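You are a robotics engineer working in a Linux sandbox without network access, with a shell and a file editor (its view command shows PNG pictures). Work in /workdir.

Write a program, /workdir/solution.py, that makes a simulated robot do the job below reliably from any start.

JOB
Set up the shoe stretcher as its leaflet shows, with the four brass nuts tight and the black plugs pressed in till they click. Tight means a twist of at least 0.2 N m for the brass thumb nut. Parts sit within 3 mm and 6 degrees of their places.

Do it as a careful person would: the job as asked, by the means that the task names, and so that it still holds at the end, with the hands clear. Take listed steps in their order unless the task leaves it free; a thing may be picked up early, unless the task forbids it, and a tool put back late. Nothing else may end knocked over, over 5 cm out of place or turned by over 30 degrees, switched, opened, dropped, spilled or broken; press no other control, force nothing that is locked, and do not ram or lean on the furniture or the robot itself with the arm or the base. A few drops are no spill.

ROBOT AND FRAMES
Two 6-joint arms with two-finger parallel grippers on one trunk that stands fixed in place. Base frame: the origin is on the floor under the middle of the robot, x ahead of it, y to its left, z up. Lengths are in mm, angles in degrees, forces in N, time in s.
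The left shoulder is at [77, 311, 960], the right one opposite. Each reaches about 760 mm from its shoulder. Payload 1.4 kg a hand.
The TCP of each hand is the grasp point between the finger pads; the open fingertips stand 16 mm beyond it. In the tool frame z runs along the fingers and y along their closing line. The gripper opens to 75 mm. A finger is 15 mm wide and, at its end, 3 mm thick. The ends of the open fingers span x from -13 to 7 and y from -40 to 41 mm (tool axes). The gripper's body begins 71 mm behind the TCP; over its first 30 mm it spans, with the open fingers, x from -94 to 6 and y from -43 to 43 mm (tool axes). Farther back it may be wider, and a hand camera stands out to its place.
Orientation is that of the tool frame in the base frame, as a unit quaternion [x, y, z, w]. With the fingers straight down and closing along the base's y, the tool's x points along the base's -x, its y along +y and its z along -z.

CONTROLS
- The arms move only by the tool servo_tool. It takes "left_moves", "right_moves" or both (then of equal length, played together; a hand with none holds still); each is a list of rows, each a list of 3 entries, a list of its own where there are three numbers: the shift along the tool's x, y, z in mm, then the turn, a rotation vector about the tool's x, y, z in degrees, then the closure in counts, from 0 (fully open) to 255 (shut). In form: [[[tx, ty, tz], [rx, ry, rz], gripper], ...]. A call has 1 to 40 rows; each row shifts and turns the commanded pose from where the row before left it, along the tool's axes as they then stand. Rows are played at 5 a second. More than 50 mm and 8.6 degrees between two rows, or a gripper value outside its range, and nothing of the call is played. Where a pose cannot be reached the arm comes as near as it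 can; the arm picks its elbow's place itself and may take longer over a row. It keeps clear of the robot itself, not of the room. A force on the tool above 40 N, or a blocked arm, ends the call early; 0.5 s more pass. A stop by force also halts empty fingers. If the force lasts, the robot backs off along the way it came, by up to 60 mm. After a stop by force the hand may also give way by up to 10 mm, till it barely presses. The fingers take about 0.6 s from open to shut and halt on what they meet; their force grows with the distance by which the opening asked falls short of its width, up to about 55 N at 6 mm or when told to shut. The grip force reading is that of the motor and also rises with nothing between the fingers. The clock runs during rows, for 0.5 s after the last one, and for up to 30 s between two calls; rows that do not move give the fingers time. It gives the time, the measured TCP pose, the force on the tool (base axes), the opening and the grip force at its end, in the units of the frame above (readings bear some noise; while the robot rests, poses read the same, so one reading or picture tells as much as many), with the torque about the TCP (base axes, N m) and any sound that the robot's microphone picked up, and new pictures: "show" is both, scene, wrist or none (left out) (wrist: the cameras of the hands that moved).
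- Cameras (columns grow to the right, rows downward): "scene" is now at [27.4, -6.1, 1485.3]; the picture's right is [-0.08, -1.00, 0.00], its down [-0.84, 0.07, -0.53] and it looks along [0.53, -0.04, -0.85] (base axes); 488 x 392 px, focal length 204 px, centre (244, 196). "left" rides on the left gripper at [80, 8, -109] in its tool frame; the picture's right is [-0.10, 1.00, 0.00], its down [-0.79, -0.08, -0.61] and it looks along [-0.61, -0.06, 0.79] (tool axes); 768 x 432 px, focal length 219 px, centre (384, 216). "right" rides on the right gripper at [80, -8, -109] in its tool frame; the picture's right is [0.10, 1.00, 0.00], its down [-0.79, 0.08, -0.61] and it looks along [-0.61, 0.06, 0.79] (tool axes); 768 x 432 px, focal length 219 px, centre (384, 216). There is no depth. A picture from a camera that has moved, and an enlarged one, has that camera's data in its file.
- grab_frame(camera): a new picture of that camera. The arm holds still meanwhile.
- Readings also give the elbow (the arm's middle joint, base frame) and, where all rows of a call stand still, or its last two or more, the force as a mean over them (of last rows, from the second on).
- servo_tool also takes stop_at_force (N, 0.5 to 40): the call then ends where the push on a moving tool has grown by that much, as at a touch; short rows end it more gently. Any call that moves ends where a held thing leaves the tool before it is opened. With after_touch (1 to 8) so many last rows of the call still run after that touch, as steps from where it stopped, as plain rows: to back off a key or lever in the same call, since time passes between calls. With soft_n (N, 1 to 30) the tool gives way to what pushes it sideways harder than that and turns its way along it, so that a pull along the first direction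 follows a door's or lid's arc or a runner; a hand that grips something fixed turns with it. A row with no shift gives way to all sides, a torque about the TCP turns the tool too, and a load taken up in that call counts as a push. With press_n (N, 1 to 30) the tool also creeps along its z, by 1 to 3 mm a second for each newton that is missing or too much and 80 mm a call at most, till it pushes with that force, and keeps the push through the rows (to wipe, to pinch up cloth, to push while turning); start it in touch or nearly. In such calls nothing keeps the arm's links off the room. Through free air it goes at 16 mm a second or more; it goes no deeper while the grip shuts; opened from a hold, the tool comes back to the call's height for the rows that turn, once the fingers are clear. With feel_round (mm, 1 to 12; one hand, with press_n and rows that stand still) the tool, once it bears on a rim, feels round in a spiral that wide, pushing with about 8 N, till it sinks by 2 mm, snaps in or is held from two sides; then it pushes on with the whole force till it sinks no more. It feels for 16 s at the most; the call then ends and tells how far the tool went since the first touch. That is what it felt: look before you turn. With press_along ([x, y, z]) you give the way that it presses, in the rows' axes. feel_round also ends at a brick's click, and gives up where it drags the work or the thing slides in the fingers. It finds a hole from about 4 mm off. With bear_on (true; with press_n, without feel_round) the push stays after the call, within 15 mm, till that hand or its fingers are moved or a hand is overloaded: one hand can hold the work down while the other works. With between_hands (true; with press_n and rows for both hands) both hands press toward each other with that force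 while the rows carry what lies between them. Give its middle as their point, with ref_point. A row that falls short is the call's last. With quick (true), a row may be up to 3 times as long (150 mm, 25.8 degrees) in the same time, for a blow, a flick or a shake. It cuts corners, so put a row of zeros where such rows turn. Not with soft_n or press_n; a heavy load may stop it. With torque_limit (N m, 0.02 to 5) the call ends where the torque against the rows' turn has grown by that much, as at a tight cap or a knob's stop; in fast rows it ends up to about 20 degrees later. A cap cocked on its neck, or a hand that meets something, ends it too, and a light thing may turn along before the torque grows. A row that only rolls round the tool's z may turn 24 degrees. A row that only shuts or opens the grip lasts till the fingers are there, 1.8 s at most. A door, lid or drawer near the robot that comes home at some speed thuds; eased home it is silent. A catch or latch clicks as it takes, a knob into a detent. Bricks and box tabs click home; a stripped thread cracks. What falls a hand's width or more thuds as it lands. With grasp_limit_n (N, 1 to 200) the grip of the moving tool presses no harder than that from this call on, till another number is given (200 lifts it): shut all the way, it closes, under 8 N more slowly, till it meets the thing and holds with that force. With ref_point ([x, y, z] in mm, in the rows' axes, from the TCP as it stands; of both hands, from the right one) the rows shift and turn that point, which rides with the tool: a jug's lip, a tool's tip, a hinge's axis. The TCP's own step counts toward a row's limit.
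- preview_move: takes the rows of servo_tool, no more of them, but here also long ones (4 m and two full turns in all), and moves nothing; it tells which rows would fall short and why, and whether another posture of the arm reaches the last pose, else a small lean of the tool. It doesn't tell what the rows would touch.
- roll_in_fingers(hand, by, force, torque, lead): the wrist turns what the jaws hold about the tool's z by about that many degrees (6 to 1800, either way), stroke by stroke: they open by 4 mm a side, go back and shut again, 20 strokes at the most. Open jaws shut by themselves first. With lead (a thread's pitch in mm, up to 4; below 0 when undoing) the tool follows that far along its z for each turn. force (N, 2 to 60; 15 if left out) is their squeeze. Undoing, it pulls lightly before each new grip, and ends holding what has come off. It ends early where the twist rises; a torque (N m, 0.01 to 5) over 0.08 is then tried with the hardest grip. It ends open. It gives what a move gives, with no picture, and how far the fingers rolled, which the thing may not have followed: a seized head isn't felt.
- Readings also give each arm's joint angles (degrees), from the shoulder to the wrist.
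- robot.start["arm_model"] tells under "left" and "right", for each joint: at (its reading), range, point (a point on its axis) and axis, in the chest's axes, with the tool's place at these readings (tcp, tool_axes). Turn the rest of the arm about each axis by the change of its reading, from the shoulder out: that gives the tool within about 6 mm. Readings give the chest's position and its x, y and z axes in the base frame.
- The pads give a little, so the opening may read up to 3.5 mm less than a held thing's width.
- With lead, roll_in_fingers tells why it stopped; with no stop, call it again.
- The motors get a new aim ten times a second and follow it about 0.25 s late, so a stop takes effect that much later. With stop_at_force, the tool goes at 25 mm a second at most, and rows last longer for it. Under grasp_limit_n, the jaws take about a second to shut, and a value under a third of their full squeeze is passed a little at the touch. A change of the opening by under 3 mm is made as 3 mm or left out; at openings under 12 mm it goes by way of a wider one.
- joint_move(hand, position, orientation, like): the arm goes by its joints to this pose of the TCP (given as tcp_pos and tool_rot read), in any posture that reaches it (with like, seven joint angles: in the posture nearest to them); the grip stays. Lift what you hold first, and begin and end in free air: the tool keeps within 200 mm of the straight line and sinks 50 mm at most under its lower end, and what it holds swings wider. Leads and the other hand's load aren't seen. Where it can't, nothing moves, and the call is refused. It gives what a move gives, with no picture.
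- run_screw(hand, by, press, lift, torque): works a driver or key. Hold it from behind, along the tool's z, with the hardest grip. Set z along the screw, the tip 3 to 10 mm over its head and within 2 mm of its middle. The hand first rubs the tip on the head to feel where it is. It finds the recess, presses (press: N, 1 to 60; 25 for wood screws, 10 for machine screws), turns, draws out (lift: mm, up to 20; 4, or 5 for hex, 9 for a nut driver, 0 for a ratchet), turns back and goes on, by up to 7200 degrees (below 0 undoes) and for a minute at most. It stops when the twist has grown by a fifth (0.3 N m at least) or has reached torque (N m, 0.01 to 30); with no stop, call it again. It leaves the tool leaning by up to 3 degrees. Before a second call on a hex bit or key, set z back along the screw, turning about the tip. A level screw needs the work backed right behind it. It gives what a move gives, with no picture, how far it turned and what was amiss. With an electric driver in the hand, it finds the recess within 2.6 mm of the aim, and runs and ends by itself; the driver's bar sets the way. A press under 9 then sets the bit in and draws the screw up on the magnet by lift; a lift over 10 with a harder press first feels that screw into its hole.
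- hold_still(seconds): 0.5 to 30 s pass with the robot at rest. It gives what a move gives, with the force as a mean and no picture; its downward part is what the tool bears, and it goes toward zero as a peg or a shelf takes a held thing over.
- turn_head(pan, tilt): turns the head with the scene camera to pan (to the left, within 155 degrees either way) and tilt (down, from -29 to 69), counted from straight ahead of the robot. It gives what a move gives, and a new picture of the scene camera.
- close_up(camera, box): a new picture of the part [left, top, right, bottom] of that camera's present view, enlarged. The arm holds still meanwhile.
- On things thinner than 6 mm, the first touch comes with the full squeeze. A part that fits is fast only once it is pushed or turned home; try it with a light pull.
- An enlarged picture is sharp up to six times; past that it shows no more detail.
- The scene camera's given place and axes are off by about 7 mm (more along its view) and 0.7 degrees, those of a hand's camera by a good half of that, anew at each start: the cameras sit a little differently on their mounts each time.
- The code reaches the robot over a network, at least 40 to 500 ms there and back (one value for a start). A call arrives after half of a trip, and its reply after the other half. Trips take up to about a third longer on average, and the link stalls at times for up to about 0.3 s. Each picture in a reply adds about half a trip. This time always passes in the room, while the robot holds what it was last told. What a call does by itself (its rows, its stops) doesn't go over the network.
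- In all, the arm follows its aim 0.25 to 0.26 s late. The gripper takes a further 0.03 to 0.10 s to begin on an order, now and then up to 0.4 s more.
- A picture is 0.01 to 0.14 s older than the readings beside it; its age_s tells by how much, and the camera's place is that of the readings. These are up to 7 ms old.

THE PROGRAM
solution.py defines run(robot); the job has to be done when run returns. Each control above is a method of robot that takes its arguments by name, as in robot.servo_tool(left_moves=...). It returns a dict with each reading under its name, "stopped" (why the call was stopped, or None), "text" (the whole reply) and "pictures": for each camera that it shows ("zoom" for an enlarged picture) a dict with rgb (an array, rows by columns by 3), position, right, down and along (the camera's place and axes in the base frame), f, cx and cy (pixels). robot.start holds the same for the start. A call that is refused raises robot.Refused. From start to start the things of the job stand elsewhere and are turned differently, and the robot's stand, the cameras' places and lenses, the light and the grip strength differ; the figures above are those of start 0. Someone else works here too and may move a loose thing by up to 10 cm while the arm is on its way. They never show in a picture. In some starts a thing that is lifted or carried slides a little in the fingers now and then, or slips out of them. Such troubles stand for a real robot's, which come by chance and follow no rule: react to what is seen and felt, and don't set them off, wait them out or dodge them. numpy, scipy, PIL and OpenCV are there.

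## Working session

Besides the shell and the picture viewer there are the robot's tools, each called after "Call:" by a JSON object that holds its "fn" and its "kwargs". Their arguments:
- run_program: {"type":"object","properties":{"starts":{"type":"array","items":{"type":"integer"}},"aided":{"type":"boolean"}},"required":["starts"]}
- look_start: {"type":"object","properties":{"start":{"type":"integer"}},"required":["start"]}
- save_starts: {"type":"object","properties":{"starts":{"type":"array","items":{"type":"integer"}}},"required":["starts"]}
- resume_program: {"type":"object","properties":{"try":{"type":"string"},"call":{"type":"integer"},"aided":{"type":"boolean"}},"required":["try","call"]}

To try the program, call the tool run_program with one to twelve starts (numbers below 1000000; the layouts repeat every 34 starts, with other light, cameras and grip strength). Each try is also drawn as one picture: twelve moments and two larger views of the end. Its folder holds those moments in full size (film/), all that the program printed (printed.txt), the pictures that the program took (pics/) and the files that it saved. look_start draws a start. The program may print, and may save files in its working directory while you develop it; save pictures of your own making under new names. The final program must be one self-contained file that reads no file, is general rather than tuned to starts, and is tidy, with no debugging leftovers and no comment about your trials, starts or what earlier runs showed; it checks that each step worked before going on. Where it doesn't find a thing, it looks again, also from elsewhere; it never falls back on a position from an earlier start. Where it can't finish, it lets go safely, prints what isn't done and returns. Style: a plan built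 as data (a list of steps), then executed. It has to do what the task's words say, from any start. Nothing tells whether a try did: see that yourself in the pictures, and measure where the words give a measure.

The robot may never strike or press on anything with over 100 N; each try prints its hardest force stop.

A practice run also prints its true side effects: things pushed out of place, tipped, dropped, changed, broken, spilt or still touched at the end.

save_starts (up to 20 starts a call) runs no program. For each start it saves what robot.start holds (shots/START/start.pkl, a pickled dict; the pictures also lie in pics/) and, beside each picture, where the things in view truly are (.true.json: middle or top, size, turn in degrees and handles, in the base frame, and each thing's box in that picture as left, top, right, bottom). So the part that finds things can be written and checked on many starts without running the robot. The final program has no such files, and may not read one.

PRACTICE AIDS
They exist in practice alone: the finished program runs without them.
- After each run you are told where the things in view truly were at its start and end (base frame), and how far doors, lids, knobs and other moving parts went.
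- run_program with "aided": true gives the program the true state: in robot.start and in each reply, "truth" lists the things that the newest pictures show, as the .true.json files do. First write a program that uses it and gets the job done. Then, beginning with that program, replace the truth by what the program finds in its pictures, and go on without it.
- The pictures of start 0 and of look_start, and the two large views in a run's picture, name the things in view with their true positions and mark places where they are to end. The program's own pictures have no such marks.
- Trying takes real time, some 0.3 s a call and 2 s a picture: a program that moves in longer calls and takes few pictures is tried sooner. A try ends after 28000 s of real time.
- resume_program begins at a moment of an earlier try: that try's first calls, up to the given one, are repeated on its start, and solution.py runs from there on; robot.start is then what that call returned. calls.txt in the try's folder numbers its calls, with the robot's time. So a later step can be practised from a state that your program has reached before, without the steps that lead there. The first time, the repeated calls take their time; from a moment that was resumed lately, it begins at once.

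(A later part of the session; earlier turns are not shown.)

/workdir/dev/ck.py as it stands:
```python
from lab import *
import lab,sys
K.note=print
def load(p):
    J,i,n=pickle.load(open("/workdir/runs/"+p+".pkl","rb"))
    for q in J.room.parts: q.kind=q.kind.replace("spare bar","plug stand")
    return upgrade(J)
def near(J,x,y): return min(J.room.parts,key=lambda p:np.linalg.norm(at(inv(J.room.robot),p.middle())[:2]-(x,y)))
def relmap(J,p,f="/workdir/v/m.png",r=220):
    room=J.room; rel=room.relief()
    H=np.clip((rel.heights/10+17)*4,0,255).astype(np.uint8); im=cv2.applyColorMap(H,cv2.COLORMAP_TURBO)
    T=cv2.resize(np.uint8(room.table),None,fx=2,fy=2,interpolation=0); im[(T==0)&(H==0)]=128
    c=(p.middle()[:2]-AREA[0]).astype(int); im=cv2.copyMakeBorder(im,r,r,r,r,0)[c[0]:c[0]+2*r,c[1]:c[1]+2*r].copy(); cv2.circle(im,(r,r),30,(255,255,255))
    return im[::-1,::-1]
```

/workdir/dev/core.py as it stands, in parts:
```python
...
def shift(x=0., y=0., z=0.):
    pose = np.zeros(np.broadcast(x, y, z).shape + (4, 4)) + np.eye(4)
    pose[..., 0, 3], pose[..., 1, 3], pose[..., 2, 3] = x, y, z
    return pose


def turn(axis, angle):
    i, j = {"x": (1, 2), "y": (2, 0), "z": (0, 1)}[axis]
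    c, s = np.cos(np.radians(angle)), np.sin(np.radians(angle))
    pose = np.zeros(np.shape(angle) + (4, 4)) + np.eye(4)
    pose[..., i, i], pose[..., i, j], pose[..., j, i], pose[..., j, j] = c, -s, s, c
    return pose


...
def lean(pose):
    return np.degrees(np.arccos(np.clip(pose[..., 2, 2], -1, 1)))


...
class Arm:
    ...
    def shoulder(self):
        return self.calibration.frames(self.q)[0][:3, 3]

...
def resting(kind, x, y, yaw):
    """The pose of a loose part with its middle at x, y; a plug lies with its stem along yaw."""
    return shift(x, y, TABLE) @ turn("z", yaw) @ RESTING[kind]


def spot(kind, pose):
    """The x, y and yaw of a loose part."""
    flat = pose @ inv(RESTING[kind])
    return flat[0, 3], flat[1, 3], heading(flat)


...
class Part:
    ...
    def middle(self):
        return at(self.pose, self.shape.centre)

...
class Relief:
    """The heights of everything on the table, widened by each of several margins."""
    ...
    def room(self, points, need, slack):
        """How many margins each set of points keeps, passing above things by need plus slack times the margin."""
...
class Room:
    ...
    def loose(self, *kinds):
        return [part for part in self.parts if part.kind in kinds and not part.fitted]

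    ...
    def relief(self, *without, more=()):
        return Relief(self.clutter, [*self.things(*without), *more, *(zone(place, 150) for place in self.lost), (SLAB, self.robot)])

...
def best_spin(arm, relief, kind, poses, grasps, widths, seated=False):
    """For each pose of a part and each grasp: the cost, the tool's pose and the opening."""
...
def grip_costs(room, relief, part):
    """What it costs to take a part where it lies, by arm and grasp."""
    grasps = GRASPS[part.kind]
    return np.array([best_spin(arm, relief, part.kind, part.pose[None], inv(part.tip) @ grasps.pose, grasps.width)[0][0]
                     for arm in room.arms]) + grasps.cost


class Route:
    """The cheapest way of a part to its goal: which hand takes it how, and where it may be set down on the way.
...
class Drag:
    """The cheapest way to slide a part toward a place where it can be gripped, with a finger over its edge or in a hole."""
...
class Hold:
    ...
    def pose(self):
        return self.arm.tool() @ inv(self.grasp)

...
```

```bash
cd /workdir && grep -v -E " (plate|sink|peck|down|rival) " runs/078_start79/notes.txt | awk '/STEP 24/{f=1} f' | head -40;  grep -E "heel block|set down|laid|in the way" runs/078_start79/notes.txt | head -60
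```

```text
603 STEP 24 fit the heel block (left stretcher) True clock 1342 cpu 1
603 CHECKPOINT s24
603 route heel block right 1.27 None True
606 loose heel block 0.00 0.00 0.00 0.00 [-0.  0.  0.]
608 loose heel block 0.00 0.00 0.00 0.00 [-0.  0.  0.]
609 round [(1.98, 0, array([75.2, 20.5,  0. ]))]
610 loose heel block 0.99 1.00 5.53 0.00 [-0.2 -0.1  0.1]
610 route heel block left inf None True
610 in the way []
613 loose heel block 0.99 1.00 6.09 0.00 [ 1.6 -0.9 -0.1]
613 TROUBLE fit the heel block (right stretcher) no way to grip the heel block was found
613 route heel block left inf None True
613 in the way []
616 loose heel block 1.00 1.00 6.13 0.00 [-1.   0.5  0.1]
616 route heel block left inf None True
616 in the way []
618 loose heel block 1.00 1.00 6.13 0.00 [0.2 0.2 0. ]
618 TROUBLE fit the heel block (right stretcher) no way to grip the heel block was found
618 route heel block left inf None True
618 in the way []
620 loose heel block 0.99 1.00 6.21 0.00 [-0.2 -0.  -0. ]
620 route heel block left inf None True
620 in the way []
622 loose heel block 1.00 1.00 6.19 0.00 [ 0.3 -0.3  0.2]
622 TROUBLE fit the heel block (right stretcher) no way to grip the heel block was found
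622 route heel block left inf None True
622 in the way []
624 loose heel block 1.00 1.00 6.13 0.00 [ 0.2 -0.7 -0.2]
624 route heel block left inf None True
624 in the way []
626 loose heel block 1.00 1.00 6.29 0.00 [ 0.7  0.2 -0. ]
626 TROUBLE fit the heel block (right stretcher) no way to grip the heel block was found
626 route heel block left inf None True
626 in the way []
628 loose heel block 1.00 1.00 6.21 0.00 [0.4 0.1 0.1]
628 route heel block left inf None True
628 in the way []
630 loose heel block 1.00 1.00 6.31 0.00 [ 0.6 -0.1  0. ]
630 TROUBLE fit the heel block (right stretcher) no way to grip the heel block was found
630 route heel block left inf None True
212 set down 0.28 3.33 [  82. -180.    0.]
214 laid [ 1.9 -2.7  2.   0.3  0.5  0.3] [ 1.  -0.9  4.4]
348 set down 0.73 5.32 [  20. -306. -100.]
350 laid [ 1.5 -0.5  2.7  0.1  0.5 -0.2] [ 0.4 -0.3  2.8]
396 set down 0.23 4.83 [  22.  280. -100.]
398 laid [-1.8  0.8  3.7 -0.1  0.  -0.2] [0.  1.3 3.8]
461 set down 1.12 5.72 [  20. -306. -100.]
463 laid [ 2.3 -0.1  2.6  0.  -0.2  0. ] [-3.1  1.1  4.7]
539 set down 1.32 4.24 [-144. -198.  -40.]
542 laid [ 3.   2.3  1.7 -0.2  0.2 -0.1] [-0.3  1.6  2.7]
568 route heel block right 0.40 None True
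571 loose heel block 1.00 1.00 6.12 0.00 [ 0.7  0.  -0. ]
571 route heel block right 0.40 None True
579 held heel block 1.00 1.00 [ 1.8 -0.1  2.5 -0.  -0.   0.2]
579 held heel block 1.00 1.00 [ 1.8 -0.1  2.5 -0.  -0.   0.2]
579 held heel block 1.00 1.00 [ 1.8 -0.1  2.5 -0.  -0.   0.2]
582 held heel block 0.88 0.93 [-0.2  0.   0.3 -0.   0.1 -0.1]
582 held heel block 0.88 0.93 [-0.2  0.   0.3  0.   0.1 -0.1]
582 held heel block 0.88 0.93 [-0.3  0.   0.3  0.   0.1 -0.1]
595 held heel block 0.87 1.00 [ 1.7  0.   1.2  0.3 -4.3  0.1]
595 held heel block 0.87 1.00 [ 1.7  0.   1.2  0.3 -4.3  0.1]
595 held heel block 0.87 1.00 [ 1.7  0.   1.2  0.3 -4.4  0.1]
603 fitted heel block 0.95 0.70 267.87 [-0.6  0.6  2.7  0.2  0.2 -0.4]
603 STEP 24 fit the heel block (left stretcher) True clock 1342 cpu 1
603 route heel block right 1.27 None True
606 loose heel block 0.00 0.00 0.00 0.00 [-0.  0.  0.]
608 loose heel block 0.00 0.00 0.00 0.00 [-0.  0.  0.]
610 loose heel block 0.99 1.00 5.53 0.00 [-0.2 -0.1  0.1]
610 route heel block left inf None True
610 in the way []
613 loose heel block 0.99 1.00 6.09 0.00 [ 1.6 -0.9 -0.1]
613 TROUBLE fit the heel block (right stretcher) no way to grip the heel block was found
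613 route heel block left inf None True
613 in the way []
616 loose heel block 1.00 1.00 6.13 0.00 [-1.   0.5  0.1]
616 route heel block left inf None True
616 in the way []
618 loose heel block 1.00 1.00 6.13 0.00 [0.2 0.2 0. ]
618 TROUBLE fit the heel block (right stretcher) no way to grip the heel block was found
618 route heel block left inf None True
618 in the way []
620 loose heel block 0.99 1.00 6.21 0.00 [-0.2 -0.  -0. ]
620 route heel block left inf None True
620 in the way []
622 loose heel block 1.00 1.00 6.19 0.00 [ 0.3 -0.3  0.2]
622 TROUBLE fit the heel block (right stretcher) no way to grip the heel block was found
622 route heel block left inf None True
622 in the way []
624 loose heel block 1.00 1.00 6.13 0.00 [ 0.2 -0.7 -0.2]
624 route heel block left inf None True
624 in the way []
626 loose heel block 1.00 1.00 6.29 0.00 [ 0.7  0.2 -0. ]
626 TROUBLE fit the heel block (right stretcher) no way to grip the heel block was found
626 route heel block left inf None True
626 in the way []
628 loose heel block 1.00 1.00 6.21 0.00 [0.4 0.1 0.1]
628 route heel block left inf None True
628 in the way []
630 loose heel block 1.00 1.00 6.31 0.00 [ 0.6 -0.1  0. ]
630 TROUBLE fit the heel block (right stretcher) no way to grip the heel block was found
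```

View /workdir/runs/078_start79/film.png

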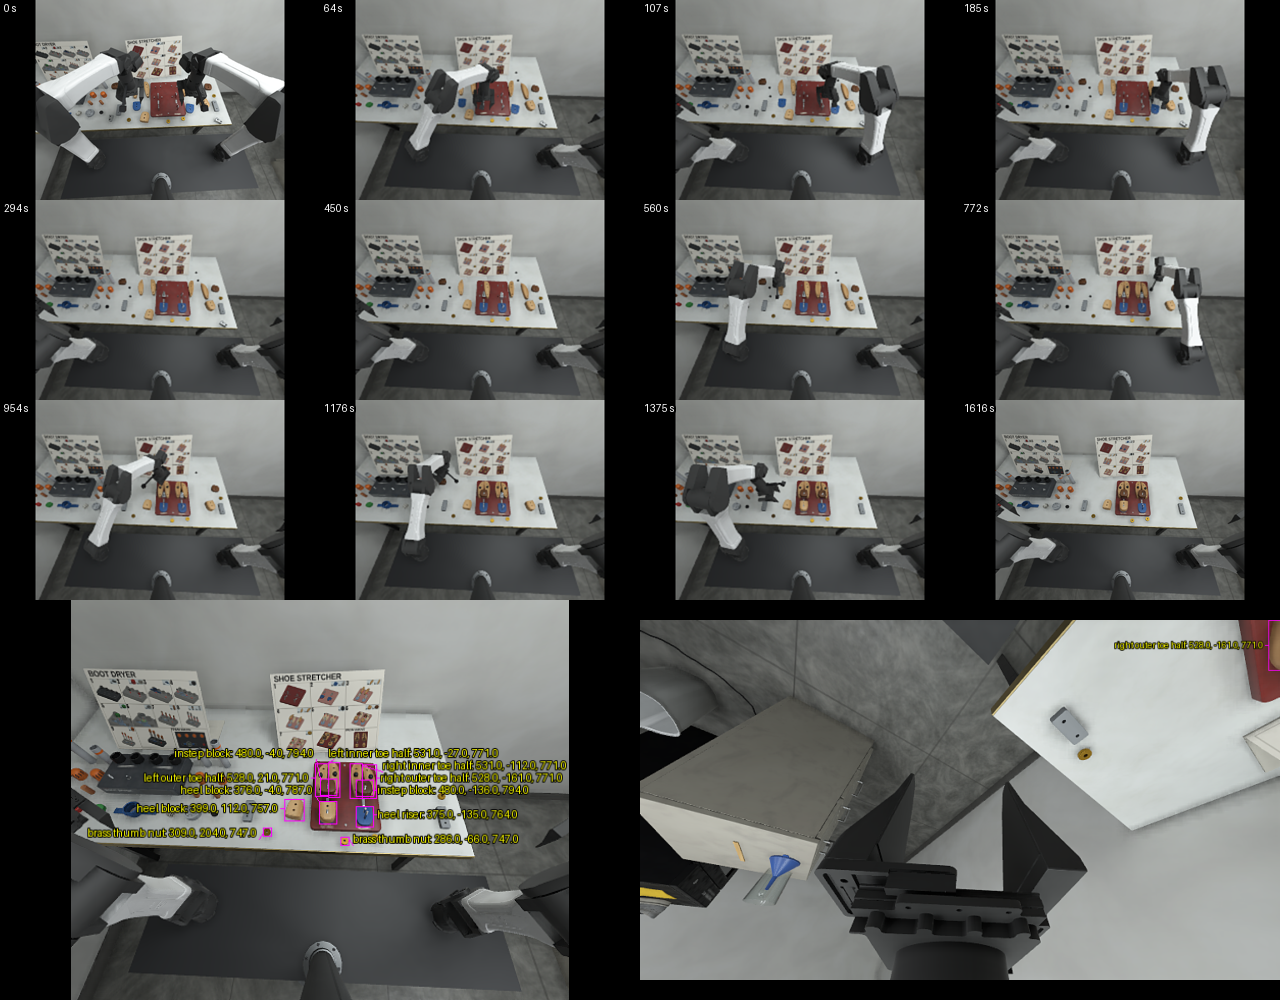

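```bash
cd /workdir/dev && cat > t.py <<'E'
from ck import *
J=load("078_start79/ck/s24"); room=J.room
p=room.loose("heel block")[0]; p.pose=shift(75.2,20.5)@p.pose
print(spot(p.kind,p.pose), [ (q.kind,q.middle()) for q in room.loose(*NEEDED)])
seat=PLAN[25].arguments[1]
rel=room.relief(p)
c=grip_costs(room,rel,p); print("take",c.min(1), np.isfinite(c).sum(1))
R=Route(room,rel,p,seat); print(R.cost,R.take,len(R.stops),R.rest[:10])
D=Drag(room,rel,p); print(D.cost)
cv2.imwrite("/workdir/v/m.png",cv2.resize(relmap(J,p),None,fx=2,fy=2,interpolation=0))
G=GRASPS[p.kind]
for arm in room.arms:
    fit=best_spin(arm,rel,p.kind,seat[None],G.pose[G.firm],G.width[G.firm],True)[0]; print(arm.name,fit.min(),np.isfinite(fit).sum())
E
python3 t.py
```

```text
(np.float64(-76.49251408880797), np.float64(183.43318575528625), np.float64(169.2612397393765)) [('heel block', array([-76.5, 183.4,   0. ])), ('nut', array([   3.1, -367. ,  -10. ])), ('nut', array([-173.7, -100.6,  -10. ])), ('nut', array([-188.3,    4.2,  -10. ])), ('nut', array([-165.3,  274.3,  -10. ]))]
take [inf inf] [0 0]
inf inf 0 []
inf
left 0.6048427201115909 38
right 0.2000588853419376 90
```

View /workdir/v/m.png

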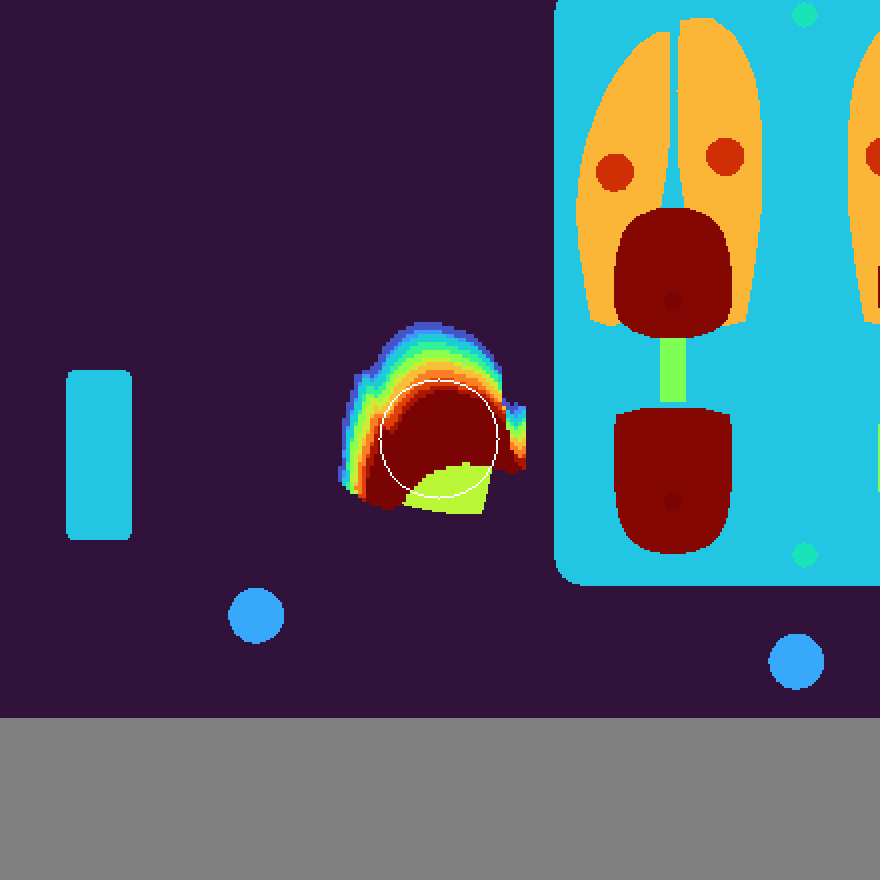

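```bash
cd /workdir && grep -v -E " (plate|sink|peck|down|rival|held) " runs/078_start103/notes.txt | awk '/STEP 4/{exit} 1' | tail -90; grep -v -E " (plate|sink|peck|down|rival|held) " runs/078_start103/notes.txt | awk '/STEP 18/{f=1} f' | head -30
```

```text
16 CHECKPOINT s0
33 STEP 1 calibrate the left hand True clock 57 cpu 1
33 CHECKPOINT s1
51 STEP 2 calibrate the right hand True clock 97 cpu 1
51 CHECKPOINT s2
51 STEP 3 look for hidden parts True clock 97 cpu 0
51 CHECKPOINT s3
53 loose wedge 0.95 1.00 5.25 0.00 [-2.5  0.5  0.9]
53 route heel block right 4.10 None False
56 loose heel block 1.00 1.00 6.09 0.00 [ 0.9 -2.7 -0.5]
56 route heel block right 4.10 None False
62 touched 59.60
63 gripped 58.80 60.09
66 laid [ 1.2  5.2  4.4 -1.1  0.   0.6] [ 0.7 -1.   6.8]
69 route instep block right 18.25 [-45.   0.   0.] None
72 loose instep block 0.91 1.00 5.78 0.00 [ 0.6 -2.6 -0.7]
72 route instep block right 18.39 [-45.   0.   0.] None
86 drag from [-1.   0.3 -2.9] [-11.    0.6   4. ]
87 dragged [-44.2  -0.2   0.2] [ 9.3 -0.1 -1.1]
88 route instep block right 8.82 None False
91 loose instep block 0.98 1.00 4.45 0.00 [ 4.1 -1.1  1.1]
91 route instep block right 8.91 None False
97 touched 63.40
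98 gripped 62.60 64.40
101 laid [ 2.7  1.8  2.6 -0.1  0.2 -0.2] [-0.9 -1.4  2.9]
104 route right outer toe right 15.34 None True
107 loose right outer toe 1.00 1.00 2.24 0.00 [ 1.7 -0.2  0.5]
107 route right outer toe right 15.34 None True
111 touched 37.20
112 gripped 36.20 42.12
114 fit cost 2.51
133 newcomers lost [ 140.9 -274.5]
135 loose wedge 0.92 1.00 5.70 0.00 [ 3.6 -3.5 -0.6]
135 route right outer toe right 18.02 None True
138 loose right outer toe 0.98 0.95 4.17 0.00 [ 1.1 -1.6  0.3]
138 route right outer toe right 18.02 None True
142 touched 41.60
143 gripped 40.80 42.52
145 fit cost inf
147 laid [ 0.8 -0.2  3.4 -0.2  0.4 -0.1] [ 0.6 -0.2  3.6]
150 route right outer toe right 14.85 None True
153 loose right outer toe 1.00 1.00 2.19 0.00 [0.4 0.5 0. ]
153 route right outer toe right 14.85 None True
157 touched 36.80
158 gripped 35.80 42.12
160 fit cost 2.13
164 raked [ 4.7 -5.1  3.2] [11.8 -1.2 -4.8]
167 laid [ 4.5 -1.1  2.5  0.3  0.5 -0.6] [-7.1 -1.9  2.8]
172 loose wedge 0.06 0.00 0.38 0.00 [ 0.4 -4.6 -1.8]
173 round [(1.98, 0, array([ 10. , -19.6,   0. ])), (0.74, 0, array([-49.4,  84.9,   0. ]))]
174 loose wedge 0.97 1.00 6.35 0.00 [ 1.6 -0.2 -0. ]
176 loose plug 0.95 0.95 4.98 0.00 [-0.3 -1.   0.8]
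176 route wedge right 21.45 [-67.6 -18.1   0. ] None
179 loose wedge 0.92 1.00 5.72 0.00 [-2.7 -2.7  0.6]
179 route wedge right 20.78 [-67.6 -18.1   0. ] None
185 drag from [-0.3 -0.1 -1.6] [-10.4  -0.4   3. ]
186 dragged [-83.4 -17.3 -24.7] [ 8.   1.4 -2.7]
187 route wedge right 5.35 None False
190 loose wedge 0.05 0.00 0.30 0.00 [-2.6 -0.4 -4. ]
192 loose wedge 0.08 0.00 0.54 0.00 [ 3.7 -0.8  5.8]
193 round [(1.28, 0, array([23.8, 17.5,  0. ])), (0.71, 0, array([ 24.8, 122.9,   0. ]))]
194 loose wedge 0.28 0.27 1.91 0.00 [ 1.6 -0.4 -0.6]
194 TROUBLE rake in what lies out of reach the wedge is not seen where it was
209 newcomers [ 203.5 -222.2] [ 211. -165.] lost [ 161.6 -225.6]
213 loose plug 0.97 0.97 5.13 0.00 [ 0.2 -2.1 -0.3]
213 route wedge right -3.21 None False
216 loose wedge 0.96 1.00 6.62 87.94 [-1.1 -0.8 -0.4]
216 route wedge right -3.70 None False
218 travel missed [-10.9   4.5  -3.1  -0.4  -1.3   0.1]
229 touched 42.80
230 gripped 41.80 46.50
233 laid [ 1.7 -1.7  1.4  0.7  1.1  0.6] [-10.    3.    4.4]
236 route right outer toe right 15.07 None True
239 loose right outer toe 0.91 0.79 2.04 0.00 [-0.6 -0.5 -0.2]
239 route right outer toe right 15.07 None True
243 touched 36.80
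244 gripped 36.00 42.12
246 fit cost 2.73
247 travel missed [16.  -1.7  1.8  0.2  2.4  0.8]
249 travel missed [12.  -0.2  1.7  0.1  1.6  0.6]
255 raked [ 4.6 -1.1 -1.3] [10.6 -1.9 -4.8]
258 laid [ 3.1 -2.1  2.9  0.3  0.2 -0.1] [-5.7 -1.7  3.2]
263 loose plug 0.09 0.09 0.49 0.00 [ 5.5 -4.   0.1]
264 round [(1.89, 0, array([ -8.7, -10.8,  -0.1]))]
265 loose plug 1.00 1.00 5.61 0.00 [ 0.1 -0.1 -0.2]
740 STEP 18 press the outer plug till it clicks (left stretcher) True clock 1451 cpu 0
740 CHECKPOINT s18
740 route plug right 14.93 [-135.2  -36.2    0. ] None
744 loose plug 1.00 1.00 5.08 0.00 [-0.3 -1.8  0.6]
744 route plug right 14.94 [-135.2  -36.2    0. ] None
750 drag from [-0.6  0.8 -2.8] [-11.   -0.1   3.9]
751 dragged [-145.8  -32.4  -14.5] [ 5.9  1.1 -2.8]
752 route plug right 3.08 None True
756 loose plug 0.00 0.00 0.00 0.00 [-0. -0. -0.]
759 loose plug 0.00 0.00 0.00 0.00 [-0.  0. -0.]
760 round [(1.53, 0, array([127.5,  30.3,   0. ]))]
761 loose plug 1.00 1.00 5.40 30.00 [  0.2   0.7 279.9]
761 route plug right 14.32 [-24.1  -6.5   0. ] None
764 loose plug 1.00 1.00 5.99 30.00 [-2.6 -1.9  0.5]
764 route plug left inf None False
764 in the way []
766 loose plug 0.98 0.98 5.46 30.00 [0.1 0.7 0.3]
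766 TROUBLE stand a plug in the outer toe half (right stretcher) no way to grip the plug was found
767 route plug left inf None False
767 in the way []
769 loose plug 0.98 0.98 5.91 30.00 [ 0.4 -1.4 -0. ]
769 route plug right 14.42 [-24.1   6.5   0. ] None
772 loose plug 0.92 0.92 4.75 30.00 [-1.2  2.2  0.1]
772 route plug left inf None False
772 in the way []
774 loose plug 0.99 0.99 5.51 30.00 [ 1.2 -0.  -0.4]
774 TROUBLE stand a plug in the outer toe half (right stretcher) no way to grip the plug was found
774 route plug right 14.64 [-25.   0.   0.] None
777 loose plug 0.99 0.99 5.92 30.00 [-1.7 -1.3 -1.3]
777 route plug left inf None False
```

```bash
cd /workdir && grep -E "set down|CHECKPOINT" runs/078_start93/notes.txt | head -20; grep -E "set down" runs/078_start103/notes.txt | head -20
```

```text
12 CHECKPOINT s0
29 CHECKPOINT s1
47 CHECKPOINT s2
60 CHECKPOINT s3
72 set down 0.28 0.48 [-164.  204. -100.]
89 set down 0.33 17.53 [ 86. 282.  20.]
106 set down 0.34 17.54 [ 86. 282.  20.]
156 set down 0.74 1.46 [-168.  612.   60.]
341 set down 0.70 14.87 [  66. -174.    0.]
414 set down 2.20 2.20 [170. 320. -20.]
421 CHECKPOINT s4
445 CHECKPOINT s5
479 CHECKPOINT s6
502 CHECKPOINT s7
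603 set down 1.29 1.29 [ -68. -186.  -40.]
630 CHECKPOINT s8
656 CHECKPOINT s9
678 CHECKPOINT s10
64 set down 0.28 0.48 [-164. -172.  120.]
99 set down 2.53 3.53 [-86. 194. 120.]
145 set down 0.33 17.68 [  38. -276.    0.]
165 set down 1.28 1.28 [ 148. -344.  -40.]
231 set down 0.82 0.82 [  16. -310.  160.]
256 set down 1.70 1.70 [ 144. -372.  -40.]
353 set down 0.27 4.66 [  18. -306.   40.]
493 set down 0.86 10.71 [  76. -304.    0.]
508 set down 0.50 10.34 [  76. -304.    0.]
551 set down 0.23 4.83 [  2. 178. -80.]
613 set down 0.23 4.83 [-172. -382.   80.]
688 set down 0.73 5.32 [-168.  504.  -40.]
```

View /workdir/runs/078_start93/film.png

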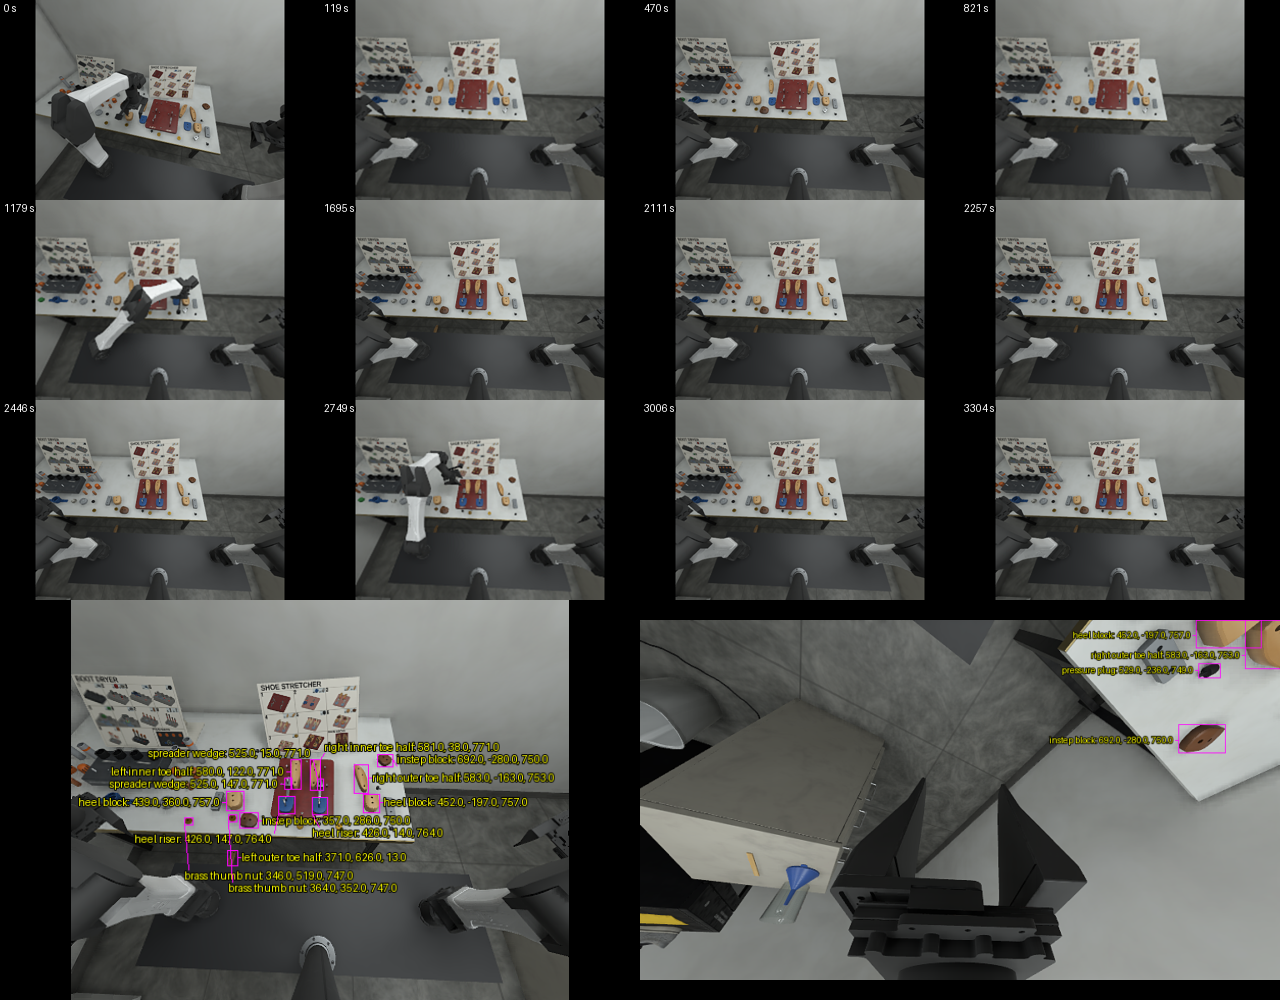

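```bash
cd /workdir/dev && cat > t.py <<'E'
from ck import *
for ck in ("078_start93/ck/s3","078_start103/ck/s3"):
    J=load(ck); room=J.room
    for kind in ("left outer toe","right outer toe"):
        toe=room.loose(kind)[0]; G=GRASPS[kind]
        c=grip_costs(room,room.relief(*room.loose(*NEEDED)),toe).min(0); c2=grip_costs(room,room.relief(toe),toe).min(0)
        xs=np.round(at(G.pose,[BITE])[:,0,0])
        for x in (18,34,45):
            k=np.flatnonzero(G.firm&(xs==x)&(G.pose[:,0,2]>.5))
            print(ck,kind,x,[(int(180-lean(G.pose[g])),round(G.cost[g],1),round(c[g],1),round(c2[g],1)) for g in k])
    # direct grip cost against distance
    arm=room.arms[1]; rel=Relief(np.full(room.clutter.shape,TABLE),[])
    for kind in ("plug","wedge"):
        for d in (680,690,700,705,710,716,722):
            row=[]
            for yaw in range(0,360,45):
                s=arm.shoulder(); u=turn("z",20)[:2,0]; pose=resting(kind,*(s[:2]+d*u),yaw); G=GRASPS[kind]
                row.append((best_spin(arm,rel,kind,pose[None],G.pose,G.width)[0][0]+G.cost).min())
            print(kind,d,np.array(row))
E
python3 t.py
```

```text
078_start93/ck/s3 left outer toe 18 [(35, np.float64(2.1), np.float64(2.7), np.float64(2.7)), (40, np.float64(2.1), np.float64(2.8), np.float64(3.8)), (45, np.float64(2.1), np.float64(3.0), np.float64(inf)), (50, np.float64(2.1), np.float64(3.1), np.float64(inf)), (54, np.float64(2.1), np.float64(9.3), np.float64(inf))]
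078_start93/ck/s3 left outer toe 34 [(35, np.float64(0.6), np.float64(1.2), np.float64(1.2)), (40, np.float64(0.6), np.float64(1.3), np.float64(2.3)), (45, np.float64(0.6), np.float64(1.5), np.float64(inf)), (50, np.float64(0.6), np.float64(1.6), np.float64(inf)), (54, np.float64(0.6), np.float64(7.8), np.float64(inf)), (35, np.float64(1.0), np.float64(1.6), np.float64(1.6)), (40, np.float64(1.0), np.float64(1.7), np.float64(2.0)), (45, np.float64(1.0), np.float64(1.9), np.float64(inf)), (50, np.float64(1.0), np.float64(2.0), np.float64(inf)), (54, np.float64(1.0), np.float64(2.7), np.float64(inf))]
078_start93/ck/s3 left outer toe 45 [(35, np.float64(0.0), np.float64(0.6), np.float64(0.6)), (40, np.float64(0.0), np.float64(0.7), np.float64(1.7)), (45, np.float64(0.0), np.float64(0.9), np.float64(inf)), (50, np.float64(0.0), np.float64(1.0), np.float64(inf)), (54, np.float64(0.0), np.float64(7.2), np.float64(inf)), (35, np.float64(0.4), np.float64(1.0), np.float64(1.0)), (40, np.float64(0.4), np.float64(1.1), np.float64(1.4)), (45, np.float64(0.4), np.float64(1.3), np.float64(inf)), (50, np.float64(0.4), np.float64(1.4), np.float64(inf)), (54, np.float64(0.4), np.float64(2.1), np.float64(inf))]
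078_start93/ck/s3 right outer toe 18 [(35, np.float64(2.1), np.float64(3.2), np.float64(3.2)), (40, np.float64(2.1), np.float64(16.8), np.float64(16.8)), (45, np.float64(2.1), np.float64(inf), np.float64(inf)), (50, np.float64(2.1), np.float64(inf), np.float64(inf)), (54, np.float64(2.1), np.float64(inf), np.float64(inf))]
078_start93/ck/s3 right outer toe 34 [(35, np.float64(0.6), np.float64(1.2), np.float64(1.2)), (40, np.float64(0.6), np.float64(1.6), np.float64(2.3)), (45, np.float64(0.6), np.float64(2.0), np.float64(inf)), (50, np.float64(0.6), np.float64(7.6), np.float64(inf)), (54, np.float64(0.6), np.float64(inf), np.float64(inf)), (35, np.float64(1.0), np.float64(1.6), np.float64(1.6)), (40, np.float64(1.0), np.float64(1.8), np.float64(2.0)), (45, np.float64(1.0), np.float64(2.4), np.float64(inf)), (50, np.float64(1.0), np.float64(5.0), np.float64(inf)), (54, np.float64(1.0), np.float64(inf), np.float64(inf))]
078_start93/ck/s3 right outer toe 45 [(35, np.float64(0.0), np.float64(0.6), np.float64(0.6)), (40, np.float64(0.0), np.float64(0.7), np.float64(1.7)), (45, np.float64(0.0), np.float64(1.0), np.float64(inf)), (50, np.float64(0.0), np.float64(1.5), np.float64(inf)), (54, np.float64(0.0), np.float64(7.2), np.float64(inf)), (35, np.float64(0.4), np.float64(1.0), np.float64(1.0)), (40, np.float64(0.4), np.float64(1.1), np.float64(1.4)), (45, np.float64(0.4), np.float64(1.4), np.float64(inf)), (50, np.float64(0.4), np.float64(1.7), np.float64(inf)), (54, np.float64(0.4), np.float64(2.1), np.float64(inf))]
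plug 680 [3.7 4.9 5.5 5.5 4.6 4.9 5.4 5.4]
plug 690 [6.8 7.2 7.7 7.7 6.8 7.2 7.6 7.6]
plug 700 [inf inf inf inf inf inf inf inf]
plug 705 [inf inf inf inf inf inf inf inf]
plug 710 [inf inf inf inf inf inf inf inf]
plug 716 [inf inf inf inf inf inf inf inf]
plug 722 [inf inf inf inf inf inf inf inf]
wedge 680 [ 1.1  1.8  1.4  2.2 15.5 13.   1.4  2.2]
wedge 690 [ 1.8  2.   3.1  5.1 18.7 16.6  3.1  5.1]
wedge 700 [ 2.5  3.8  7.6  7.6 21.5 21.5  7.7  8.2]
wedge 705 [ 3.3  5.6  9.3  8.5 22.8 23.2  8.5  9.6]
wedge 710 [ 5.   9.6 11.3 10.  24.1 24.3 10.1 11.4]
wedge 716 [10.8 11.  26.1 26.1 25.5 26.1 26.2 26.2]
wedge 722 [13.2 13.4 28.5 28.4 27.8 28.7 28.6 28.6]
078_start103/ck/s3 left outer toe 18 [(35, np.float64(2.1), np.float64(2.7), np.float64(2.7)), (40, np.float64(2.1), np.float64(2.8), np.float64(2.8)), (45, np.float64(2.1), np.float64(3.0), np.float64(3.0)), (50, np.float64(2.1), np.float64(3.1), np.float64(6.1)), (54, np.float64(2.1), np.float64(9.3), np.float64(inf))]
078_start103/ck/s3 left outer toe 34 [(35, np.float64(0.6), np.float64(1.2), np.float64(1.2)), (40, np.float64(0.6), np.float64(1.3), np.float64(1.3)), (45, np.float64(0.6), np.float64(1.5), np.float64(1.5)), (50, np.float64(0.6), np.float64(1.6), np.float64(1.9)), (54, np.float64(0.6), np.float64(7.8), np.float64(7.8)), (35, np.float64(1.0), np.float64(1.6), np.float64(1.6)), (40, np.float64(1.0), np.float64(1.7), np.float64(1.7)), (45, np.float64(1.0), np.float64(1.9), np.float64(1.9)), (50, np.float64(1.0), np.float64(2.0), np.float64(2.3)), (54, np.float64(1.0), np.float64(2.7), np.float64(2.7))]
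078_start103/ck/s3 left outer toe 45 [(35, np.float64(0.0), np.float64(0.6), np.float64(0.6)), (40, np.float64(0.0), np.float64(0.7), np.float64(0.8)), (45, np.float64(0.0), np.float64(0.9), np.float64(1.0)), (50, np.float64(0.0), np.float64(1.0), np.float64(1.3)), (54, np.float64(0.0), np.float64(7.2), np.float64(7.2)), (35, np.float64(0.4), np.float64(1.0), np.float64(1.0)), (40, np.float64(0.4), np.float64(1.1), np.float64(1.1)), (45, np.float64(0.4), np.float64(1.3), np.float64(1.4)), (50, np.float64(0.4), np.float64(1.4), np.float64(1.7)), (54, np.float64(0.4), np.float64(2.1), np.float64(2.1))]
078_start103/ck/s3 right outer toe 18 [(35, np.float64(2.1), np.float64(2.7), np.float64(2.7)), (40, np.float64(2.1), np.float64(2.8), np.float64(2.8)), (45, np.float64(2.1), np.float64(3.0), np.float64(3.1)), (50, np.float64(2.1), np.float64(3.1), np.float64(3.4)), (54, np.float64(2.1), np.float64(9.3), np.float64(9.3))]
078_start103/ck/s3 right outer toe 34 [(35, np.float64(0.6), np.float64(1.2), np.float64(1.2)), (40, np.float64(0.6), np.float64(1.3), np.float64(1.3)), (45, np.float64(0.6), np.float64(1.5), np.float64(1.5)), (50, np.float64(0.6), np.float64(1.6), np.float64(1.7)), (54, np.float64(0.6), np.float64(7.8), np.float64(7.8)), (35, np.float64(1.0), np.float64(1.6), np.float64(1.6)), (40, np.float64(1.0), np.float64(1.7), np.float64(1.7)), (45, np.float64(1.0), np.float64(1.9), np.float64(1.9)), (50, np.float64(1.0), np.float64(2.0), np.float64(2.1)), (54, np.float64(1.0), np.float64(2.7), np.float64(2.7))]
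078_start103/ck/s3 right outer toe 45 [(35, np.float64(0.0), np.float64(0.6), np.float64(0.6)), (40, np.float64(0.0), np.float64(0.7), np.float64(0.7)), (45, np.float64(0.0), np.float64(0.9), np.float64(0.9)), (50, np.float64(0.0), np.float64(1.0), np.float64(1.0)), (54, np.float64(0.0), np.float64(7.2), np.float64(7.2)), (35, np.float64(0.4), np.float64(1.0), np.float64(1.0)), (40, np.float64(0.4), np.float64(1.1), np.float64(1.1)), (45, np.float64(0.4), np.float64(1.3), np.float64(1.3)), (50, np.float64(0.4), np.float64(1.4), np.float64(1.4)), (54, np.float64(0.4), np.float64(2.1), np.float64(2.1))]
plug 680 [3.5 4.7 5.3 5.3 4.2 4.7 5.2 5.2]
plug 690 [6.3 6.8 7.3 7.3 6.3 6.8 7.2 7.2]
plug 700 [inf inf inf inf inf inf inf inf]
plug 705 [inf inf inf inf inf inf inf inf]
plug 710 [inf inf inf inf inf inf inf inf]
plug 716 [inf inf inf inf inf inf inf inf]
plug 722 [inf inf inf inf inf inf inf inf]
wedge 680 [ 1.   1.7  1.3  2.  15.  11.9  1.3  2. ]
wedge 690 [ 1.8  1.8  2.7  4.7 18.3 16.1  2.7  4.7]
wedge 700 [ 2.3  3.4  7.2  7.2 21.3 21.1  7.2  7.8]
wedge 705 [ 2.9  5.2  8.9  8.3 22.4 22.8  8.3  9.1]
wedge 710 [ 4.6  9.3 10.8  9.6 23.9 24.1  9.7 10.9]
wedge 716 [10.3 10.6 25.7 12.1 25.1 25.7 12.2 25.8]
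wedge 722 [12.8 12.9 28.  28.  27.4 28.2 28.1 28.2]
```

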